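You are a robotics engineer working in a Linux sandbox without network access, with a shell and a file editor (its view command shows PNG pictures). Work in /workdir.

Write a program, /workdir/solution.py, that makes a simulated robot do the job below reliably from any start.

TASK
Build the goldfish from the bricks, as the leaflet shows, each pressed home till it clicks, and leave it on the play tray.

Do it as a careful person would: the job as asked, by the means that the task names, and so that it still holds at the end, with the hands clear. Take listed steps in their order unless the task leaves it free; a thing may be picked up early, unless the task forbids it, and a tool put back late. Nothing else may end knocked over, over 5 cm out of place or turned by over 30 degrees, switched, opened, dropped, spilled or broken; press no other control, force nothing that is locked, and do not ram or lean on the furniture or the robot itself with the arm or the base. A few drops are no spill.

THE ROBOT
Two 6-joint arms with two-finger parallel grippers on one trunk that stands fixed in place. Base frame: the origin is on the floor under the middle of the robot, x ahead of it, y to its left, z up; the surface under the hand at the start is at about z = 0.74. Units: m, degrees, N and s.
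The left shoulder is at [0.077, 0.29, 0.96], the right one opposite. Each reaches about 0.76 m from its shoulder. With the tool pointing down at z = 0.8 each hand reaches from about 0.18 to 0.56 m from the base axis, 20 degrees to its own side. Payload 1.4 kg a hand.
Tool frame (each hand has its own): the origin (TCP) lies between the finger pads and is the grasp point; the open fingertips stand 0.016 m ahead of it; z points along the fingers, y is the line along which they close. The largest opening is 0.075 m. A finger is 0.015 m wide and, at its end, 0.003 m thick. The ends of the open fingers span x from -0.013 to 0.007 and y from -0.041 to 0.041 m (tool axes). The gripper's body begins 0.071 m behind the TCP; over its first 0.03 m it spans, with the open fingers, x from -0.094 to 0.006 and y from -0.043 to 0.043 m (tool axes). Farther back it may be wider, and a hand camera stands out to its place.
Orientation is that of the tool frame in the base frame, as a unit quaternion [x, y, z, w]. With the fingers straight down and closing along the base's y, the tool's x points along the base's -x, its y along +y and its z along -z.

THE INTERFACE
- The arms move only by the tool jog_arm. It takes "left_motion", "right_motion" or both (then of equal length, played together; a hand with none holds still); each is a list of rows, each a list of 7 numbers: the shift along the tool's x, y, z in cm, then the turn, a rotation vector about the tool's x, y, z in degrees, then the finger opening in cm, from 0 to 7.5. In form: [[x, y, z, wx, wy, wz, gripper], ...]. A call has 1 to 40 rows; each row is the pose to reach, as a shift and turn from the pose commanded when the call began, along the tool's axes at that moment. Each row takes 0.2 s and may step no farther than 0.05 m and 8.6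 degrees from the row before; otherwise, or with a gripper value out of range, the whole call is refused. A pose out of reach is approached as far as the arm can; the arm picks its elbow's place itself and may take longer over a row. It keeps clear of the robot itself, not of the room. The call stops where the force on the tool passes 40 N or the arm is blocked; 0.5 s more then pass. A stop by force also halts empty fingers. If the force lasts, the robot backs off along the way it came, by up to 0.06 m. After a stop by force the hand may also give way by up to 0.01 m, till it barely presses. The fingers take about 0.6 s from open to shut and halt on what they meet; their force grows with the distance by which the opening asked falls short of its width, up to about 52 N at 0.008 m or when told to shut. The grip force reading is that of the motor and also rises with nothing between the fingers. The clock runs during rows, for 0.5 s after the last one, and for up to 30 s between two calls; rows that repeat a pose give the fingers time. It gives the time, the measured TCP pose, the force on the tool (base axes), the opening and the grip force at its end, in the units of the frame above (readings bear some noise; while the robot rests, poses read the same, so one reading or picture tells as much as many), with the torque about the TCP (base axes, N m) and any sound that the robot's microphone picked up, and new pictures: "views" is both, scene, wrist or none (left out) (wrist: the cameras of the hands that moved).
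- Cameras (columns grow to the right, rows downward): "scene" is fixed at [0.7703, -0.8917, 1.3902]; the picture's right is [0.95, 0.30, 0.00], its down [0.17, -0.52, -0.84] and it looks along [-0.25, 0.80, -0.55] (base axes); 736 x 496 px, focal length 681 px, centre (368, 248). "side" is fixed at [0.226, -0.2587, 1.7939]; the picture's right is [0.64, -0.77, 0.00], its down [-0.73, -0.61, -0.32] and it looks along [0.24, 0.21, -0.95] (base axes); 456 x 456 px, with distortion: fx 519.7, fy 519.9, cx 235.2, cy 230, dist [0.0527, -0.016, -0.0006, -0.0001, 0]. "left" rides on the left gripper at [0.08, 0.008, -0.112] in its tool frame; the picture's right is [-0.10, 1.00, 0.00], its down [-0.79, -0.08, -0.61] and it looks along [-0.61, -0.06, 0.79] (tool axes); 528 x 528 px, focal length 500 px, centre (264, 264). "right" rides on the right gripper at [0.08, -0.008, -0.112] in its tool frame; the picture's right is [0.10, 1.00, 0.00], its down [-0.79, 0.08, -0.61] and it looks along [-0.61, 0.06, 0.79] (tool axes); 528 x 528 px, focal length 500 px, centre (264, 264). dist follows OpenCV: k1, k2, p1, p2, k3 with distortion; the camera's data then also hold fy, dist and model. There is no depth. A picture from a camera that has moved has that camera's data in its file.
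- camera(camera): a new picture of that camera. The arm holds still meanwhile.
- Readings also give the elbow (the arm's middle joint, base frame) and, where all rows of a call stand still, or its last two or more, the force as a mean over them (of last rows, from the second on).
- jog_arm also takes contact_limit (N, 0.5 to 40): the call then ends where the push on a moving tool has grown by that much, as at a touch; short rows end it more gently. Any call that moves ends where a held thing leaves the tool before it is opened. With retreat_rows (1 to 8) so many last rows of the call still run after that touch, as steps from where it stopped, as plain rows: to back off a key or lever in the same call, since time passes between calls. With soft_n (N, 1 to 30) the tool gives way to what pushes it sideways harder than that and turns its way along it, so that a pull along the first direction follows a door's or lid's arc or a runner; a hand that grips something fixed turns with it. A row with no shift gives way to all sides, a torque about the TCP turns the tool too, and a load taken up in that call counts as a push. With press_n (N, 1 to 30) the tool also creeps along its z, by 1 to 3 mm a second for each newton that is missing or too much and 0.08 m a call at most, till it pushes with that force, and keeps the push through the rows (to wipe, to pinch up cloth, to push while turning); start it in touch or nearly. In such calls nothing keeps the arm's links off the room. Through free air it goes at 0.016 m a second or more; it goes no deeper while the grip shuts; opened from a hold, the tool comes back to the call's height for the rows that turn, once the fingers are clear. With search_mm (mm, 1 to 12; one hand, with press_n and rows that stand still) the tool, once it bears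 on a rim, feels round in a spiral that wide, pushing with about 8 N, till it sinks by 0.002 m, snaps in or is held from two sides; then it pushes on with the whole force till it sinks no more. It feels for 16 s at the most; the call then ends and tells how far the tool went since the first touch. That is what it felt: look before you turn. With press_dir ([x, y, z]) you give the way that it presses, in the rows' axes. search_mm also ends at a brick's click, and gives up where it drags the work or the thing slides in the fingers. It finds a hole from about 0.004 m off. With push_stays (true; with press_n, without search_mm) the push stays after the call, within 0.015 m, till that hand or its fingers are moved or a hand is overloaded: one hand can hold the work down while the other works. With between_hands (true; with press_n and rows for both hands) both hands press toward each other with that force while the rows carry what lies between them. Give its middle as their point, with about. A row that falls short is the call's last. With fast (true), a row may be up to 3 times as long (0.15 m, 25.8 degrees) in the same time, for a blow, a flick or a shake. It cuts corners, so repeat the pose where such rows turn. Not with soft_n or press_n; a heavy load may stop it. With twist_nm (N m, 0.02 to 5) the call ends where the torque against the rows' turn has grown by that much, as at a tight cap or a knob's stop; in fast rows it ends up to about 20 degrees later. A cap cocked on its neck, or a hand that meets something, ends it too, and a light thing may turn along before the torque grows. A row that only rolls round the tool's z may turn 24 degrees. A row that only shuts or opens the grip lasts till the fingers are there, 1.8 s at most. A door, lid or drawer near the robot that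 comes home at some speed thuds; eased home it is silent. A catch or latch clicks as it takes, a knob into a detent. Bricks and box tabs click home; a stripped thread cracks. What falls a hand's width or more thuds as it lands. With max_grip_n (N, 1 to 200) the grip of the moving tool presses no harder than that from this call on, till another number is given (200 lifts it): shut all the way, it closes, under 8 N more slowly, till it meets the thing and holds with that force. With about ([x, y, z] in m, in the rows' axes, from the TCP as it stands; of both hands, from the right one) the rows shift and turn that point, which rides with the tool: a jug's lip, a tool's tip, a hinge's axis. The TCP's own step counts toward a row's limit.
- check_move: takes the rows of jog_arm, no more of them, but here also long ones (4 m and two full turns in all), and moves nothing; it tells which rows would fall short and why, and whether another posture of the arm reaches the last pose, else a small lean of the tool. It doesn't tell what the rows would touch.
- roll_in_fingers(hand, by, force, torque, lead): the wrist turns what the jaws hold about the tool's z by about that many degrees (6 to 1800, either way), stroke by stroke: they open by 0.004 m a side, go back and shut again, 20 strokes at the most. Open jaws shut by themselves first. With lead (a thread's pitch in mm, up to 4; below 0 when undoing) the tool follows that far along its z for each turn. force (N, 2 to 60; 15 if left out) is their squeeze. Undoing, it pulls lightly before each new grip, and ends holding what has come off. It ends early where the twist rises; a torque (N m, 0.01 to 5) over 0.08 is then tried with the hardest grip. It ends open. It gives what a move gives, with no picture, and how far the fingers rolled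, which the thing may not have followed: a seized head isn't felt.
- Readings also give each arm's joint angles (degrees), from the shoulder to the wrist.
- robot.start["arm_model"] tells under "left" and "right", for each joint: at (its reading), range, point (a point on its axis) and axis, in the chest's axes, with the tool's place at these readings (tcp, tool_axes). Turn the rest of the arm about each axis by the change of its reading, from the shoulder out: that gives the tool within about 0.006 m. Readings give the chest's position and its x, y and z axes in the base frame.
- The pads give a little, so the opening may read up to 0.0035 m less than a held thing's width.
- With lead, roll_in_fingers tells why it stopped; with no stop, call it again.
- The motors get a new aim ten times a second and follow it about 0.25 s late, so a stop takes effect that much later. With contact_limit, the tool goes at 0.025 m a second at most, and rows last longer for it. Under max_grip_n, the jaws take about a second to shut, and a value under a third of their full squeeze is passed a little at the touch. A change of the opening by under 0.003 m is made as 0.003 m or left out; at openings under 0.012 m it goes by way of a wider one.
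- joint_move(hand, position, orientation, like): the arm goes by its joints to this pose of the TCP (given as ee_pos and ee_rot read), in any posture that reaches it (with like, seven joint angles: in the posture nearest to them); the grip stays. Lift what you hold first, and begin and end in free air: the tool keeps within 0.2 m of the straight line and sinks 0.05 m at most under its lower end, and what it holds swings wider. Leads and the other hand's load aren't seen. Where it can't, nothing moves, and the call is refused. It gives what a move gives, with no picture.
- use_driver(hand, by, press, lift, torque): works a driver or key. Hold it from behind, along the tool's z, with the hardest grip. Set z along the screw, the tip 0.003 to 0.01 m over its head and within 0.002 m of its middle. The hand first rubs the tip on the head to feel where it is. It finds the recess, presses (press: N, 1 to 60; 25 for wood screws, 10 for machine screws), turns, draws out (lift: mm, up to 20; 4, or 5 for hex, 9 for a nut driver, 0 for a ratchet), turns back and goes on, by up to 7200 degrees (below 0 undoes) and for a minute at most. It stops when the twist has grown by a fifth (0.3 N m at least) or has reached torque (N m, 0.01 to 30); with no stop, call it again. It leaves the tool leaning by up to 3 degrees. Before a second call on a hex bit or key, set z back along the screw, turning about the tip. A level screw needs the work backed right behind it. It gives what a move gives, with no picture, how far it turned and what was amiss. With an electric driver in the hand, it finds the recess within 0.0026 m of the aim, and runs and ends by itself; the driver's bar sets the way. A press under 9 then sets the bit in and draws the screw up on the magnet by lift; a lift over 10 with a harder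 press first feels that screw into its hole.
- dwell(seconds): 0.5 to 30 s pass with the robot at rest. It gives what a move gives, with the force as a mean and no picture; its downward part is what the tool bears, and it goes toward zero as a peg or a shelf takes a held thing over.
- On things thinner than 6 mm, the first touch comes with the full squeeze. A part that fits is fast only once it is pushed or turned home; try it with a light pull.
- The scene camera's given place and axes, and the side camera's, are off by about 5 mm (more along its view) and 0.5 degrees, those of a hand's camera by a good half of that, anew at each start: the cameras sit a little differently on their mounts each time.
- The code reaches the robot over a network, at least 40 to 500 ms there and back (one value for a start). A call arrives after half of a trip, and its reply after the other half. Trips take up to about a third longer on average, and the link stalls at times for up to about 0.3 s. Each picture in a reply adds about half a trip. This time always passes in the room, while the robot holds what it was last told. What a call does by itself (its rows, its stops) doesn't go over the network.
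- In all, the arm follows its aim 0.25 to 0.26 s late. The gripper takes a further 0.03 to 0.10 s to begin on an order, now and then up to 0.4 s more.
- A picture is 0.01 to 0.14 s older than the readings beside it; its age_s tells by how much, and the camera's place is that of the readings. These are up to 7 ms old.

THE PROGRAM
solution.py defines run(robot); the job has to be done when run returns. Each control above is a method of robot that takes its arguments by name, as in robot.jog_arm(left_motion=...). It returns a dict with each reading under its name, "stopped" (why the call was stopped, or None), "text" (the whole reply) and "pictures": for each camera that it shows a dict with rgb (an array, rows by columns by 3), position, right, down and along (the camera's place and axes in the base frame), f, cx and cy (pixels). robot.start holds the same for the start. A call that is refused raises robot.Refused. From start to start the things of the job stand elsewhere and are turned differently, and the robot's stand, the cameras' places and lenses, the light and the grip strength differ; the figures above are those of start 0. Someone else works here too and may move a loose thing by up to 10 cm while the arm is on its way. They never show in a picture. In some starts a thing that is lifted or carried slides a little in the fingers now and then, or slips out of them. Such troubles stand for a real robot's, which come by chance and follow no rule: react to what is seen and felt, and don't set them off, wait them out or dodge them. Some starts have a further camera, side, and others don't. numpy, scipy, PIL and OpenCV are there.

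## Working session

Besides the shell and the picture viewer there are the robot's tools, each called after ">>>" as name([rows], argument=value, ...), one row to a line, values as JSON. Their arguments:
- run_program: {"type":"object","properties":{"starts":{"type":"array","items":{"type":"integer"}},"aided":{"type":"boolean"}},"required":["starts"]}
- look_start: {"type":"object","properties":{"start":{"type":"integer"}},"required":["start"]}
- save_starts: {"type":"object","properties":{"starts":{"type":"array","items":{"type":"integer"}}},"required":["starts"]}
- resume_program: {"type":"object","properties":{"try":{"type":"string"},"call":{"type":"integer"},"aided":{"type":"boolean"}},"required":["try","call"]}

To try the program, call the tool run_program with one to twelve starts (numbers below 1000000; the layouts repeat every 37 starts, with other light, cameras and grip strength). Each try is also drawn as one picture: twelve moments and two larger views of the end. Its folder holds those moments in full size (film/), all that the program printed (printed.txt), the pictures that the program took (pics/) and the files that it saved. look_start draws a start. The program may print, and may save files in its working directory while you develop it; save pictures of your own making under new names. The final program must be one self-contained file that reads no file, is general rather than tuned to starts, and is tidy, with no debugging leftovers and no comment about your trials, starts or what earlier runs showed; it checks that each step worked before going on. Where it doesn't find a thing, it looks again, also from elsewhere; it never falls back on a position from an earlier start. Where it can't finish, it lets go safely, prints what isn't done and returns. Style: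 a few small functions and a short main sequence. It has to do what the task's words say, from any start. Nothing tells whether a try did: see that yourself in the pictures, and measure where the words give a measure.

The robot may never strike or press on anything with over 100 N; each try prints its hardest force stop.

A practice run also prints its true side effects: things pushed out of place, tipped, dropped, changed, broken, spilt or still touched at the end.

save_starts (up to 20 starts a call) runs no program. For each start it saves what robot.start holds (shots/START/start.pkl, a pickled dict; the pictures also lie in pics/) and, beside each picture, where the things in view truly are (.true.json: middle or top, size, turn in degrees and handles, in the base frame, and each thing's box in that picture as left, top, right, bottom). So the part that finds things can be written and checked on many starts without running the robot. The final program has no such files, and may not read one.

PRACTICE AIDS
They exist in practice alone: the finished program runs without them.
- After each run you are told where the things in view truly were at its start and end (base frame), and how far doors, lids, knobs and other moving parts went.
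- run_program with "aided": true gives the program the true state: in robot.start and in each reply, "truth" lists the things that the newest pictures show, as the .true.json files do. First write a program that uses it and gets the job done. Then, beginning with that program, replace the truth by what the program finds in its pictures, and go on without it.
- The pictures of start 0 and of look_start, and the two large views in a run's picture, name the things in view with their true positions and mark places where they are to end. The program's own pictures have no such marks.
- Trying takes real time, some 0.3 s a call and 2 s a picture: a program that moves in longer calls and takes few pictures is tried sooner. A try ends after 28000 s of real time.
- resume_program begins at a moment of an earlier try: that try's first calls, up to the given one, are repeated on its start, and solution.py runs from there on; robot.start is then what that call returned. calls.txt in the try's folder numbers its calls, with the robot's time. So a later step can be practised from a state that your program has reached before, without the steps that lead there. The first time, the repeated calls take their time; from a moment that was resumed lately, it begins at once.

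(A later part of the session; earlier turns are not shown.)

```bash
cd /workdir && cat src/f_job.py src/g_handle.py
```

```text
# ---------------------------------------------------------------- moving about and looking around

SURE = 0.42


class Job:
    """The robot's two arms, of which one works at a time, and what they know of the table."""

    def __init__(self, robot):
        self.robot, self.arms = robot, [Arm(robot, hand) for hand in HANDS]
        self.steps = [Step(*part, LEAFLET[:number]) for number, part in enumerate(LEAFLET)]
        self.scene, self.arm, self.chance = None, self.arms[0], np.random.default_rng(0)
        self.ready, self.excused, self.spot = False, 0, np.zeros(3)

    def done(self):
        return self.steps[:len(self.scene.built) - 1 if self.scene else 0]

    def left_to_do(self):
        return self.steps[len(self.done()):]

    def wanted(self):
        return [step.shape for step in self.left_to_do()]

    def unclicked(self):
        """How many of the bricks that are built in weren't heard to click, or have popped loose since."""
        return len(self.done()) - sum(arm.clicks for arm in self.arms)

    def next_step(self):
        """The leaflet leaves the order of the eyes free, so the one that is easier to fit last goes last."""
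        number, earlier = len(self.done()), self.scene.built[1:]
        if self.wanted()[:2] == [EYE, EYE]:
            pairs = [(Step(*a, earlier), Step(*b, earlier + [a])) for a, b in permutations(LEAFLET[number:number + 2])]
            self.steps[number:number + 2] = min(pairs, key=lambda pair: min(
                seat_costs(arm, pair[1], self.scene.base).min() for arm in self.arms))
        return self.steps[number]

    def use(self, arm):
        """Changes to this arm. A stop of the other one may have shifted its commanded pose meanwhile."""
        if arm is not self.arm:
            travel(self.scene, self.arm, resting(self.arm.hand), look=False)
            self.arm, arm.adrift = arm, True
        return arm

    def overview(self):
        return View(self.robot.camera(camera='scene')['pictures']['scene'])


def resting(hand, aside=50):
    bearing = aside if hand == 'left' else -aside
    return frame(pointing(bearing, 0), ROOT[hand] + turn('z', bearing) @ (0.23, 0, 0))


def travel(scene, arm, goal, opening=None, look=True):
    """Takes the hand up, across and down to the goal, no higher than what stands in the way demands."""
    if arm.adrift:
        arm.reset()
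    start, points = arm.tool(), hand_points(0.0, WIDEST, 0.0)
    if arm.load:
        points = np.vstack([points, apply(arm.load.pose, arm.load.shape.edges[::3, :3])])
    for level in np.arange(min(start[2, 3], goal[2, 3]), 1.0, 0.012).tolist() + [1.0]:
        way = [arm.joints_for(raised(pose, max(level - pose[2, 3], 0))) for pose in (start, goal)]
        if all(scene.clear(apply(arm.tool(joints), points), grow=0.011) for joints in between(arm.hand, *way, 0.014)):
            break
    path = [joints for joints, pose in zip(way, (start, goal)) if level > pose[2, 3] + 0.002]
    arm.glide(path + [arm.joints_for(goal)], opening, look)
    short = untwist(inv(forward(arm.hand, arm.command)) @ arm.reading())
    if norm(short[:3]) > 0.025 or norm(short[3:]) > 0.1:
        arm.adrift = True
        raise Trouble(f"the {arm.hand} arm didn't get where it was sent")


@cache
def lookouts(hand):
    """Tool poses well above the bricks from which the hand's camera sees the table."""
    grid = product(range(-60, 61, 12), (0.16, 0.22, 0.28, 0.34, 0.4, 0.46), (-0.065, -0.015), range(-60, 61, 30),
                   (-15, 0, 15, 30))
    poses = np.array([frame(pointing(bearing + aside, tilt), ROOT[hand] + turn('z', bearing) @ (out, 0, height))
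                      for bearing, out, height, aside, tilt in grid])
    return poses[(leeway(hand, poses) > 0.8) & (inverse(hand, poses)[:, 1] > -10)]


def overlook(job, points, weights, arms):
    """The view from a lookout, seldom the same, that shows much of the weighted points; also how well it shows each."""
    options = []
    for arm in arms:
        poses = lookouts(arm.hand)
        blank, into = View(job.robot.start['pictures'][arm.hand]), inv(poses @ arm.mount)
        blank.cover_hand(arm.mount, arm.width() if arm.load else WIDEST)
        local = points @ into[:, :3, :3].transpose(0, 2, 1) + into[:, None, :3, 3]
        window = cv2.distanceTransform(blank.free, cv2.DIST_L2, 3)
        margin = sample(window, blank.pixels(local)) * local[..., 2] / blank.focal
        shown = np.interp(margin, [0.006, 0.028], [0, 1]) * np.interp(norm(local, axis=2), [0.34, 0.56], [1, 0])
        worth = shown @ weights * job.chance.uniform(0.85, 1, len(poses)) * (1 if arm is job.arm else 0.7)
        best = next(number for number in np.argsort(-worth)
                    if job.scene.clear(apply(raised(poses[number], -0.03), hand_points(0.0, WIDEST, 0.0))))
        options.append((worth[best], arm, poses[best], shown[best]))
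    _, arm, pose, shown = max(options, key=lambda option: option[0])
    travel(job.scene, job.use(arm), pose, None if arm.load else WIDEST)
    return arm.view(), shown


def locate_model(job, arm):
    """Finds the base plate with this arm's camera, helped by the fixed one, and levels the arm on it."""
    scene = job.scene
    for _ in range(5):
        studs = apply(scene.base, np.insert(BASE.studs, 2, PLATE, 1))
        view, _ = overlook(job, studs, np.ones(len(studs)), [arm])
        pose, merit = find_model(view, scene.tray, scene.built, scene.base, arm.carried())
        if merit > SURE and lean_of(pose) < 10:
            unmoved = not job.ready and abs(yaw_of(inv(scene.base) @ pose)) < 7
            scene.base = arm.level(pose, yaw_of(scene.base) if unmoved else None)
            return scene.base
        view = job.overview()
        pose, merit = find_model(view, scene.tray, scene.built, scene.base)
        scene.base = view.grounded(pose) if merit > 0.25 else scene.base
    raise Trouble("the base plate isn't to be seen")


def missing(job, least):
    """The shapes of which too few loose bricks are known with at least this score."""
    sure = [brick.shape for brick in job.scene.loose if brick.score > least]
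    return [shape for shape in dict.fromkeys(job.wanted()) if sure.count(shape) < job.wanted().count(shape)]


def note_bricks(job, view):
    """Adds the loose bricks that a picture shows upright on the table to what is known."""
    scene, masks = job.scene, colour_masks(view, job.scene.tray)
    for shape, place in scene.built[1:]:
        masks[shape.colour] &= 1 - silhouette(view, apply(scene.base @ place, shape.edges[:, :3]), 10)
    seen = [Brick(brick.shape, on_table(brick.pose), brick.score) for colour, mask in masks.items()
            for brick in detect(view, mask, [shape for shape in dict.fromkeys(job.wanted()) if shape.colour == colour])]
    scene.merge([brick for brick in seen if clear_of([(BASE, scene.base)], brick.pose[None, :3, 3], 0.004)], job.wanted())


def note_strays(job, view):
    """Looks in a picture for missing bricks that may have fallen over or onto something."""
    scene, masks = job.scene, colour_masks(view, job.scene.tray)
    base, merit = fit_model(view, masks, scene.built, scene.base)
    things = [(shape, (base if merit > SURE else scene.base) @ place) for shape, place in scene.built] \
        + [(brick.shape, fit(view, alone(brick.shape), brick.pose, HELD, reach=20)[0])
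           for brick in scene.loose if brick.score > 0.7]
    scene.merge([brick for shape in missing(job, 0.7) for brick in detect_stray(view, masks[shape.colour], shape, things)],
                job.wanted())


def survey(job, near=()):
    """Looks over the tray and around it until all bricks are found; for strays, first near the given points."""
    grid = np.mgrid[-0.42:0.42:29j, -0.27:0.12:14j, 0:1].reshape(3, -1).T
    points, weights = apply(job.scene.tray, grid), np.where((np.abs(grid[:, :2]) < TRAY_HALF).all(1), 1, 0.04)
    if near:
        weights = np.sqrt(weights) * sum(np.exp(-norm((points - spot)[:, :2], axis=1) / 0.05) for spot in near)
    for count in range(14):
        view, shown = overlook(job, points, weights, job.arms)
        weights *= 1 - 0.85 * shown
        note_bricks(job, view)
        if near and missing(job, 0.7):
            note_strays(job, view)
        if not missing(job, 0.7 - 0.012 * count):
            return


def find_work(job):
    """The tray and the base plate as the fixed camera shows them; if it doesn't, the arms turn out of its way."""
    view = View(job.robot.start['pictures']['scene'])
    for aside, least in ((50, 1), (100, 1), (25, 0.9), (75, 0.8), (50, 0.7)):
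        tray, clear = find_tray(view)
        base, merit = find_model(view, tray, alone(BASE), tray)
        if min(clear / 0.48, merit / 0.28) > least:
            return tray, view.grounded(base)
        for arm in job.arms:
            arm.glide([arm.joints_for(resting(arm.hand, aside))])
        view = job.overview()
    raise Trouble("the tray with the base plate isn't to be seen")


def prepare(job):
    """Finds the cameras' places on the hands, the tray and the base plate, and makes both arms agree on that."""
    for arm in job.arms:
        first = calibrate(View(job.robot.start['pictures'][arm.hand]), Arm(job.robot, arm.hand).reading(), WIDEST)
        arm.reset()
        arm.glide([arm.joints_for(resting(arm.hand))], WIDEST, look=True)
        second = calibrate(View(arm.reply['pictures'][arm.hand]), arm.reading(), arm.width())
        arm.mount = max(first, second, key=merit_of)[0]
    scene = job.scene = Scene(job.arms, *find_work(job))
    fixed, left, right = [scene.base[:3, 3]] + [locate_model(job, arm)[:3, 3] for arm in job.arms]
    apart, shift = ((gap if norm(gap) < 0.04 else 0 * gap) for gap in (right - left, left - fixed))
    job.arms[0].offset += apart / 2
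    job.arms[1].offset -= apart / 2
    scene.base, scene.tray = frame(pos=-apart / 2) @ scene.base, frame(pos=shift + apart / 2) @ scene.tray
    job.ready = True


# ---------------------------------------------------------------- taking and putting down

def see_brick(scene, view, brick, pose, wide):
    """Where a loose brick lies that is expected near a pose, in plain view or partly behind other things."""
    shape, masks, things = brick.shape, colour_masks(view, scene.tray), scene.things(brick)
    around = [(other, frame(pos=(pose - brick.pose)[:3, 3]) @ place) for other, place in things]
    for others in ([], around):
        if wide:
            seen, merit = fit_brick(view, shape, pose, LYING, others, reach=55, yaws=(-8, -4, 0, 4, 8), depths=DEPTHS)
        else:
            seen, merit = fit(view, alone(shape), pose, LYING, others, reach=20)
        least = 0.36 if likeness(view, masks, alone(shape), seen, others) > 0 else 1 if others else SURE
        if merit > least and clear_of(things, apply(seen, shape.middle[None])):
            return seen
    if not wide and hidden_share(around, shape, pose, view.pose[None, :3, 3]) > 0.4:
        return pose
    raise Trouble(f"the {shape.name} isn't where it was")


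def see_load(arm, view, others=()):
    """Measures how the held brick sits in the fingers; it may have slid or turned there."""
    load, parts = arm.load, alone(arm.load.shape)
    pose, merit = fit(view, parts, arm.tool() @ load.pose, HELD, others, reach=12)
    if merit < 0.85 * load.score:
        guesses = [arm.tool() @ frame(turn('y', angle)) @ load.pose for angle in range(-24, 25, 8)]
        hits = [(pose, merit)] + [fit(view, parts, guess, LOOSE, others, 35, depths=DEPTHS) for guess in guesses]
        pose, merit = fit_brick(view, load.shape, max(hits, key=merit_of)[0], HELD, others)
    if merit < 0.3 or arm.width() < 0.004:
        raise Trouble(f"the {load.shape.name} isn't seen in the fingers")
    load.pose, load.score = inv(arm.tool()) @ pose, merit
    return pose


def follow_load(arm, view, others):
    """Like `see_load`; but the distance from the camera, which is hard to see, changes only as far as a slide shows."""
    load, pose = arm.load, arm.tool() @ arm.load.pose
    sight = frame(view.pose[:3, :3], apply(pose, load.shape.height * UP))
    seen, merit = fit(view, [(load.shape, inv(sight) @ pose)], sight, ACROSS_SIGHT, others, reach=8)
    if merit < 0.88 * load.score or norm((seen - sight)[:3, 3]) > 0.0005:
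        seen, ray = see_load(arm, view, others) @ inv(pose) @ sight, unit((sight - view.pose)[:3, 3])
        moved = (seen - sight)[:3, 3]
        limit = 2 * norm(np.cross(moved, ray))
        seen[:3, 3] += ray * (np.clip(moved @ ray, -limit, limit) - moved @ ray)
    load.pose, load.score = inv(arm.tool()) @ seen @ inv(sight) @ pose, max(load.score * 0.97, (merit + load.score) / 2)
    return arm.tool() @ load.pose


def see_model(scene, view, others=(), guesses=()):
    """Where the base plate is: near one of the guesses, near its last pose, or anywhere else in the picture."""
    pose, merit, masks = None, 0.0, colour_masks(view, scene.tray)
    for guess in [*guesses, scene.base]:
        pose, merit = max((pose, merit), fit_model(view, masks, scene.built, guess, others), key=merit_of)
        if merit > 0.9 * scene.merit:
            break
    else:
        found, better = find_model(view, scene.tray, scene.built, [*guesses, scene.base][0], others)
        pose, merit = (found, better) if better > 1.1 * merit else (pose, merit)
    if merit < SURE and (merit < 0.34 or likeness(view, masks, scene.built, pose, others, fuss=5) <= 0):
        raise Trouble("the base plate isn't where it was")
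    scene.merit = merit
    return pose


def straddle(scene, arm, grip, pose, see, good=lambda tool: True):
    """Brings the open fingers round a thing, again if they don't stand well; returns its pose."""
    travel(scene, arm, raised(pose @ grip.approach, 0.04), grip.wide)
    pose, bias = see(arm.view(), pose, True), np.zeros(3)
    for attempt in range(6):
        goal = frame(pos=bias) @ squared(pose) @ grip.approach
        arm.move(*[raised(arm.tool(), 0.025)] * (attempt > 0), raised(goal, 0.022), goal, look=True)
        pose = see(arm.view(), pose, False)
        miss = (pose @ grip.approach - arm.tool())[:3, 3]
        slack = 0.0015 + 0.0004 * attempt
        if norm(miss[:2]) < 2 * slack and -slack < miss[2] < 0.004 and (good(inv(pose) @ arm.tool()) or attempt > 3):
            return pose
        bias = np.clip(bias + 0.6 * miss, -0.004, 0.004)
    raise Trouble("the fingers didn't get round the brick")


def feel_for_stud(arm):
    """Centres an eye between the fingers, raises them till they can close over its body, and rests them on that."""
    start = arm.tool()
    for rise in (0.008, 0.014):
        if arm.grip(0.013) < 0.0138:
            break
        arm.grip(0.022)
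        arm.move(raised(start, rise))
    out, _, up = arm.axes() @ (start - arm.tool())[:3, 3]
    arm.opening = 0.013
    arm.bear(apply(arm.tool(), FINGERTIP * UP), (out, up - 0.002), (0, -1.5))


def take(job, brick, route, good=lambda tool: True):
    """Picks a loose brick up. `good` tells whether a tool pose, in the brick's axes, will do."""
    scene, (arm, grip, source) = job.scene, route
    grip.wear(grips(brick.shape))
    try:
        brick.pose = straddle(scene, job.use(arm), grip, source,
                              lambda view, pose, wide: see_brick(scene, view, brick, pose, wide), good)
    finally:
        scene.loose.remove(brick)
    if grip.by_stud:
        feel_for_stud(arm)
    if not -0.004 < arm.grip(0) - grip.width < 0.002:
        raise Trouble(f"the {brick.shape.name} wasn't gripped squarely")
    load = arm.load = Brick(brick.shape, inv(grip.pose) if grip.by_stud else inv(arm.tool()) @ brick.pose, 0.55)
    arm.glide([arm.joints_for(raised(arm.tool(), 0.03))], look=True)
    see_load(arm, arm.view())
    if grip.by_stud:
        ray = (load.pose - arm.mount)[:3, 3]
        load.pose[:3, 3] -= ray * ((grip.pose @ load.pose)[2, 3] + 0.0004) / (grip.pose[2, :3] @ ray)
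    return arm


def let_go(scene, arm):
    """Opens the fingers as far as there is room and lifts the hand clear."""
    width, tool = arm.width(), arm.tool()
    near = [(shape, pose) for shape, pose in scene.things() if shape is not BASE]
    room = [gap for gap in (0.014, 0.009)
            if clear_of(near, apply(tool, hand_points(width + 0.005, width + gap, 0.0)))]
    arm.load = None
    arm.grip(width + max(room + [0.005]))
    arm.move(raised(arm.tool(), 0.035), look=True)


def put_down(scene, arm, pose):
    """Sets the held brick down on the tray at this pose."""
    travel(scene, arm, raised(pose @ inv(arm.load.pose), 0.03))
    with suppress(Trouble):
        see_load(arm, arm.view())
    arm.move(raised(pose @ inv(arm.load.pose), -0.004))
    brick = Brick(*arm.carried()[0])
    let_go(scene, arm)
    leant = lean_of(brick.pose) > 5
    brick.pose = on_table(see_brick(scene, arm.view(), brick, on_table(brick.pose) if leant else brick.pose, leant))
    scene.loose.append(brick)
    return brick


def reach_model(job, arm, grip):
    """Brings the fingers to a place on the base plate or on what is built."""
    scene = job.scene
    scene.base = straddle(scene, job.use(arm), grip, scene.base, lambda view, pose, _: see_model(scene, view, (), [pose]))


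def shift_plate(job, needed=np.empty((0, 3))):
    """Slides the base plate over the tray, off the needed points, or if the arms can work on it much better elsewhere."""
    scene, work = job.scene, workload(job.scene, job.left_to_do())
    turns = 2 if len(scene.built) == 1 else 1
    scene.base = min(spins(BASE, scene.base)[:turns], key=work)
    now = np.inf if len(needed) else work(scene.base)
    places = sorted(((min(map(work, spins(BASE, pose)[:turns])) + 60 * norm((pose - scene.base)[:2, 3]), pose)
                     for pose in scene.plate_places(needed)), key=lambda place: place[0])
    for cost, target in places[:30]:
        route = cost < now - 4 - len(job.done()) / 2 and plate_route(scene, target)
        if route:
            break
    else:
        return
    arm, grip = route
    grip.wear(plate_grips())
    reach_model(job, arm, grip)
    arm.grip(0)
    held = inv(arm.tool()) @ scene.base
    way = [flat(*(scene.base + share * (target - scene.base))[:3, 3],
                yaw_of(scene.base) + share * wrap(yaw_of(target) - yaw_of(scene.base))) for share in (0, 0.5, 1)]
    arm.move(*[raised(pose, 0.004) @ inv(held) for pose in way], raised(target, -0.003) @ inv(held))
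    scene.base = arm.tool() @ held
    arm.grip(arm.width() + 0.005)
    arm.move(raised(arm.tool(), 0.035), look=True)
    scene.base = min(spins(BASE, see_model(scene, arm.view()))[:turns], key=work)


def make_room(job, brick):
    """Moves away what keeps the hand from a brick; returns a route for picking that up, or None."""
    scene, route = job.scene, rescue_route(Scene(job.arms, job.scene.tray, np.eye(4)), brick)
    if not route:
        return None
    needed = apply(brick.pose @ route[1].pose, hand_points(route[1].width, route[1].wide, 0.002))
    for other in list(scene.loose):
        route = other is not brick and not clear_of([(other.shape, other.pose)], needed) and rescue_route(scene, other)
        if route:
            arm = take(job, other, route)
            put_down(scene, arm, parking_place(scene, arm))
    if not clear_of(scene.built, apply(inv(scene.base), needed)):
        shift_plate(job, needed)
    return rescue_route(scene, brick)
```

```bash
cd /workdir && cat src/h_seat.py src/z_main.py
```

```text
# ---------------------------------------------------------------- seating a brick

BLOOM = np.array([0.0003, 0.0003, 0])  # A bright brick seems to lie a little beyond its place.
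AIMS = np.array([0, 0, 0, 0.3, -0.3, 0, 0.6, -0.6]) / 1000


class Seating:
    """Brings the held brick onto its studs.

    The arm is exact only across its own plane. So the brick is lined up that way in the air, set on the studs
    a little short of its seat, and drawn along the plane until it sinks in.
    """

    def __init__(self, scene, arm, step):
        self.scene, self.arm, self.step = scene, arm, step
        self.depths, self.contact, self.clicks, self.engaged = [0.0], [], arm.clicks, False
        self.aim, self.drift, self.urge = 0.0, 0.0, 0
        self.span = norm(step.studs - step.centre, axis=1).max()
        self.over = max(place[2, 3] + shape.height for shape, place in step.near) + 0.018
        self.force = 9 + 2.2 * len(step.studs)

    def tool_at(self, shift):
        return frame(pos=shift) @ self.scene.base @ self.step.place @ inv(self.arm.load.pose)

    def find_seat(self):
        """Hovers over the seat. Rows of studs look alike, so the hand steps aside till an end of the plate shows."""
        arm, scene = self.arm, self.scene
        for aside, lead in ((0, 0.012), (0.035, 0.009), (0.07, 0.006), (-0.04, 0.006), (0.1, 0.005)):
            tool = self.tool_at((self.over + abs(aside)) * UP)
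            travel(scene, arm, frame(pos=aside * unit(tool[:3, 0] * (1, 1, 0))) @ tool)
            view = arm.view()
            base, masks = see_model(scene, view, arm.carried()), colour_masks(view, scene.tray)
            here, *beside = (likeness(view, masks, scene.built, base @ hop, arm.carried()) for hop in HOPS)
            if here > max(beside) + lead and scene.merit > SURE and lean_of(base) < 8:
                scene.base = arm.level(base)
                break
        else:
            raise Trouble("the seat isn't to be made out")
        if leeway(arm.hand, arm.as_read(self.tool_at(0.01 * UP))) < 0.2:
            raise Trouble("the seat is out of reach with this grip")
        if norm((self.tool_at(self.over * UP) - arm.tool())[:3, 3]) > 0.025:
            travel(scene, arm, self.tool_at(self.over * UP))

    def look(self, afresh=False):
        """Finds the brick and its seat. A touch bends the arm, so the plate's pose is kept only from free air."""
        arm, scene, view = self.arm, self.scene, self.arm.view()
        guesses = [arm.tool() @ pose for pose in self.contact]
        base = see_model(scene, view, arm.carried(), guesses)
        moves = [(base - guess)[:3] @ self.step.place[:, 3] @ base[:3, :2] for guess in guesses + [scene.base]]
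        if (np.abs(moves) > (0.012, 0.02)).any(1).all():
            raise Trouble("the base plate has moved")
        others = [(shape, base @ place) for shape, place in scene.built[1:]]
        self.brick = follow_load(arm, view, others)
        self.seat, self.ray = base @ self.step.place, unit((self.brick - view.pose)[:3, 3])
        if afresh:
            # Over the pale tray a brick looks too far off, over the dark plate too near, unless it is black.
            seen = fit(view, alone(self.step.shape), self.brick, HELD, others)[0]
            self.depths = [0.55 * (seen - self.brick)[:3, 3] @ self.ray - 0.0006 * (self.step.shape is EYE)]
        self.measure()
        self.contact = [inv(arm.tool()) @ base] * int(self.gap < STUD_HEIGHT + 0.001)
        scene.base = scene.base if self.contact else base

    def measure(self):
        """The brick against its seat: outward, across, up, the turn, and the gap at its lowest stud."""
        self.depth = np.median(self.depths[-3:])
        self.shift = frame(pos=self.ray * (self.depth - BLOOM * (self.step.shape is not EYE)))
        brick, centre = self.shift @ self.brick, self.step.centre
        self.point, self.turned = apply(brick, centre), yaw_of(inv(self.seat) @ brick)
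        self.miss = self.point - apply(self.seat, centre)
        self.out, self.across, self.up = self.arm.axes() @ self.miss
        self.gap = apply(inv(self.seat) @ brick, self.step.studs)[:, 2].min()

    def feel_depth(self, most=0.0025):
        """Resting on the studs, and not on a plate beside them, the brick's height is known, and so its distance."""
        off, clearances = self.gap - STUD_HEIGHT, self.step.ways @ self.seat[:3, :3].T @ self.miss
        ledge = self.step.shape.height == PLATE and (clearances < 0.0015).any()
        if norm(self.miss[:2]) > 0.0011 and -most < off < (0.001 if ledge else most):
            self.depths += [self.depth - off / self.ray[2]] * (2 if off < 0 else 1)
            self.measure()

    def caught(self):
        return norm(self.miss[:2]) < 0.0015 and self.gap < STUD_HEIGHT - 0.0004

    def come_near(self):
        self.away = self.seat[:3, :3] @ self.step.ways.sum(0)
        self.side = 1 if self.arm.axes()[0] @ self.away > 0 else -1
        shift = 0.003 * self.away + 0.002 * self.side * self.arm.axes()[0]
        heights = [self.over - 0.004] * int(self.up > self.over - 0.012) + [0.011]
        self.arm.move(*[self.tool_at(shift + height * UP) for height in heights], look=True)
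        self.look()

    def sound(self):
        """Rests the brick on the studs well off its seat and its neighbours, only to feel its distance."""
        self.come_near()
        for shift in ((0.003 * self.side - self.out, STUD_HEIGHT - 0.002 - self.up), (0, 0)):
            self.arm.bear(self.point, shift, (0, -5))
            self.look()
            self.feel_depth(0.004)
        self.back_off()

    def line_up(self):
        """In the air, nudges shoulder and wrist joints, each only if what it mainly governs is off."""
        for count in range(9):
            errors = np.array([self.up - 0.009, self.out - 0.0025 * self.side,
                               self.across + self.drift - self.aim, self.turned])
            fine = 0.00022 + 0.00003 * count
            off = np.abs(errors) > (0.0035 if errors[0] < 0 else 0.007, 0.0025 if self.away.any() else 0.006, fine,
                                    np.degrees(fine / (self.span + 1e-6)))
            if not off.any():
                return True
            rates, joints, turns = self.arm.rates(self.point), np.array([1, 3, 4, 5])[off], np.zeros(6)
            turns[joints] = np.linalg.solve(rates[np.ix_(np.array([2, 0, 1, 5])[off], joints)], -errors[off])
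            sides = np.where(self.arm.axes() @ self.away @ rates[:3] > 0, 1, -1)
            sides[1] = -1
            self.arm.nudge(turns, sides)
            self.look()
        return False

    def draw_in(self):
        """Sets the brick on the studs, draws it over its seat and presses where it seems to sink in."""
        self.arm.bear(self.point, (0.0018 * self.side - self.out, STUD_HEIGHT - 0.001 - self.up), (0, -3.5))
        way, pull, passes, before, tried = -self.side, 0.9, 0, np.inf, np.inf
        for _ in range(10):
            self.look()
            self.feel_depth()
            stuck = abs(self.out - before) < max(0.0003, abs(before) / 2)
            close = abs(self.out) < np.interp(pull * stuck, [1.3, 1.8, 2.7], [0.0003, 0.0007, 0.0015])
            if (self.caught() or close and abs(self.across) < 0.001) and abs(self.out - tried) > 0.0002:
                if self.press_home():
                    return True
                tried = self.out
            if way * self.out > 0.0007:
                way, passes = -way, passes + 1
            astray = abs(self.across + self.drift / 2 - self.aim) > 0.0007 + abs(self.drift) / 2
            if astray or self.gap > STUD_HEIGHT + 0.0018 or passes > 1 or pull > 3:
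                return False
            before, pull = self.out, pull + 0.45 * stuck
            self.arm.bear(self.point, (way * max(0.0003 - way * self.out, 0.0003), 0), (way * pull, -4))
        return False

    def press_home(self):
        """Presses, and harder as long as the brick is on its way down; tells whether it is down."""
        for count in range(4):
            self.engaged = True
            self.arm.press(self.seat @ inv(self.shift @ self.brick) @ self.arm.tool(), self.point,
                           min(self.force + self.urge + 4 * count, 2 * self.force, 32))
            self.look()
            clicked = self.arm.clicks > self.clicks and (norm(np.cross(self.miss, self.ray)) < 0.001
                                                         or norm(self.miss[:2]) < 0.0025 and self.up < 0.0015)
            down = clicked or (self.caught() and self.up < 0.0015)
            self.engaged = down or self.gap < STUD_HEIGHT - 0.0009
            if clicked or (down and count) or not self.engaged:
                break
        self.urge += 2
        self.arm.relax()
        return down

    def back_off(self):
        """Lifts the brick off the studs, farther if the arm hangs back; tells whether it came free."""
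        start, rise = self.arm.tool(), max(0.014 - self.up, 0.003)
        for extra in (0, 0.005, 0.01):
            self.arm.move(raised(start, rise + extra), look=True)
            self.look()
            if not self.contact or (self.arm.tool() - start)[2, 3] > 0.7 * rise:
                break
        self.engaged &= bool(self.contact)
        return not self.contact

    def attempt(self):
        """One go at the seat. If it fails, the next allows for how far the brick drifted aside on the studs."""
        self.come_near()
        if self.line_up():
            across, depth = self.across, self.depth
            if self.draw_in():
                return True
            drift = self.across - across - (self.depth - depth) * self.ray @ self.arm.axes()[1]
            self.drift = 0.3 * self.drift + 0.5 * np.clip(drift, -0.001, 0.001)
        puzzled = abs(self.gap - STUD_HEIGHT) > 0.001
        if not self.back_off():
            self.arm.move(self.tool_at(self.up * UP), look=True)
            self.look()
            return self.press_home() or self.caught()
        if puzzled:
            self.sound()
        return False

    def finish(self):
        """Ends with the brick on its studs, as a rule all the way down. One that may stick there isn't pulled up."""
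        self.find_seat()
        self.look(afresh=self.arm.width() > 2.5 * STUD_RADIUS)
        try:
            for self.aim in AIMS:
                if self.attempt():
                    return
            raise Trouble(f"the {self.step.shape.name} didn't go onto its studs")
        except Trouble:
            if not (self.engaged or self.caught()):
                raise


def tamp(job, spot, width):
    """Presses the model down at a spot, harder each time, till no click is missing; tells whether it could."""
    route, before = tamping_route(job.scene, spot, width), job.unclicked()
    if not route:
        return False
    arm, grip = route
    reach_model(job, arm, grip)
    if width:
        arm.grip(0)
    else:
        out, _, up = arm.axes() @ (job.scene.base @ grip.pose - arm.tool())[:3, 3]
        arm.bear(apply(arm.tool(), FINGERTIP * UP), (out, up - 0.002), (0, -3))
    tool, firm = arm.tool(), TAIL_ROOT < spot[0] < HEAD_ROOT
    for force in (7, 14, 22, 29, 35)[:5 if firm else 4 if spot[0] > 0 else 2]:
        if job.unclicked() > job.excused and (firm or job.unclicked() <= before):
            arm.press(tool, apply(tool, FINGERTIP * UP), force)
    arm.relax()
    if width:
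        arm.grip(grip.wide)
    arm.move(raised(arm.tool(), 0.035), look=True)
    return True


def check_latest(job):
    """Unless its click was heard, the latest brick counts as built in only while it shows at its seat."""
    scene, view = job.scene, job.arm.view()
    scene.base = see_model(scene, view)
    *others, (shape, seat_pose) = [(shape, scene.base @ place) for shape, place in scene.built[1:]]
    pose, merit = fit(view, alone(shape), seat_pose, HELD, others, reach=8)
    off = norm(np.cross(apply(pose - seat_pose, shape.middle), unit((pose - view.pose)[:3, 3])))
    if job.unclicked() > job.excused and merit and (merit < 0.42 or off > 0.002):
        scene.built.pop()
        raise Trouble(f"the {shape.name} hasn't stayed on its studs")


def make_fast(job):
    """Presses on the latest bricks while clicks are missing; those that stay away get a longer try at the end."""
    check_latest(job)
    presses = [press for step in reversed(job.done()) for press in step.presses]
    job.excused, presses, most = (job.excused, presses, 4) if job.left_to_do() else (0, presses * 2, 14)
    tamped = 0
    for spot, width in presses:
        if job.unclicked() > job.excused and tamped < most and tamp(job, spot, width):
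            tamped += 1
            if tamped == 1:
                check_latest(job)
    job.excused = job.unclicked()


# ---------------------------------------------------------------- the job

PATIENCE, LONGEST = 12, 7200


def fetch(job, step):
    """Picks up the step's brick with a grip that suits its seat, moving it elsewhere first if need be."""
    scene = job.scene
    bricks = [brick for brick in scene.loose if brick.shape is step.shape]
    if not bricks:
        raise Trouble(f"no loose {step.shape.name} is to be seen")
    brick = min(bricks, key=lambda brick: (not brick.astray(), direct_costs(scene, step, brick.pose).min()))
    for _ in range(4):
        job.spot = brick.pose[:3, 3]
        route = lean_of(brick.pose) < 20 and direct_route(scene, step, brick, brick.pose)
        if route:
            grip = route[1]
            return take(job, brick, route, lambda tool: grip.by_stud or step.suits(tool, grip.width))
        route, stop = (None, None) if brick.astray() else detour(scene, step, brick)
        step.balks += not (route or brick.astray())
        if not route and (brick.astray() or step.balks > 1):
            route = rescue_route(scene, brick) or make_room(job, brick)
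        if not route:
            scene.loose = [other for other in scene.loose if norm((other.pose - brick.pose)[:3, 3]) > 0.09]
            raise Trouble(f"the {step.shape.name} can't be fetched from where it seems to lie")
        arm = take(job, brick, route)
        brick = put_down(scene, arm, parking_place(scene, arm) if stop is None else stop)
    raise Trouble(f"the {step.shape.name} can't be brought to its seat")


def lay_out(job):
    if not job.scene.loose:
        survey(job)
    shift_plate(job)


def add_brick(job, step):
    if step in job.left_to_do():
        if min(seat_costs(arm, step, job.scene.base).min() for arm in job.arms) > 6:
            shift_plate(job)
        arm = fetch(job, step)
        Seating(job.scene, arm, step).finish()
        job.scene.built.append((step.shape, step.place))
        let_go(job.scene, arm)
    make_fast(job)


def free_hand(job):
    """Lifts the hand clear, finds the model anew and sets down what the hand holds."""
    scene, arm = job.scene, job.arm
    if arm.load and arm.width() > 0.004:
        arm.move(raised(arm.tool(), 0.03))
    else:
        let_go(scene, arm)
    try:
        locate_model(job, arm)
    finally:
        if arm.load:
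            put_down(scene, arm, parking_place(scene, arm))


def recover(job):
    near, job.arm.adrift = [job.arm.tool()[:3, 3], job.spot], True
    free_hand(job)
    if missing(job, 0):
        survey(job, near)
    shift_plate(job)


def persist(job, action, *details):
    """Carries an action out, starting over after each setback; tells whether it worked in the end."""
    for setbacks in range(PATIENCE):
        if job.arm.reply['clock'] > LONGEST:
            break
        try:
            if setbacks and job.ready:
                recover(job)
            action(job, *details)
            return True
        except (Trouble, job.robot.Refused) as trouble:
            print(f"Setback: {trouble}")
    return False


def withdraw(job):
    """Sets down what is still held and takes the hand away from the work."""
    for _ in range(3):
        with suppress(Trouble, job.robot.Refused):
            if job.arm.load or job.arm.opening == 0:
                free_hand(job)
            return travel(job.scene, job.arm, resting(job.arm.hand), WIDEST, look=False)


def run(robot):
    job = Job(robot)
    going = persist(job, prepare) and persist(job, lay_out)
    while going and job.left_to_do():
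        going = persist(job, add_brick, job.next_step())
    if job.scene:
        withdraw(job)
    if job.left_to_do():
        print("Not done; still to be fitted:", ', '.join(shape.name for shape in job.wanted()))
    elif job.unclicked() > 0:
        print(f"All bricks are in place, but {job.unclicked()} of them weren't heard to click.")
    else:
        print("The goldfish is built.")
```

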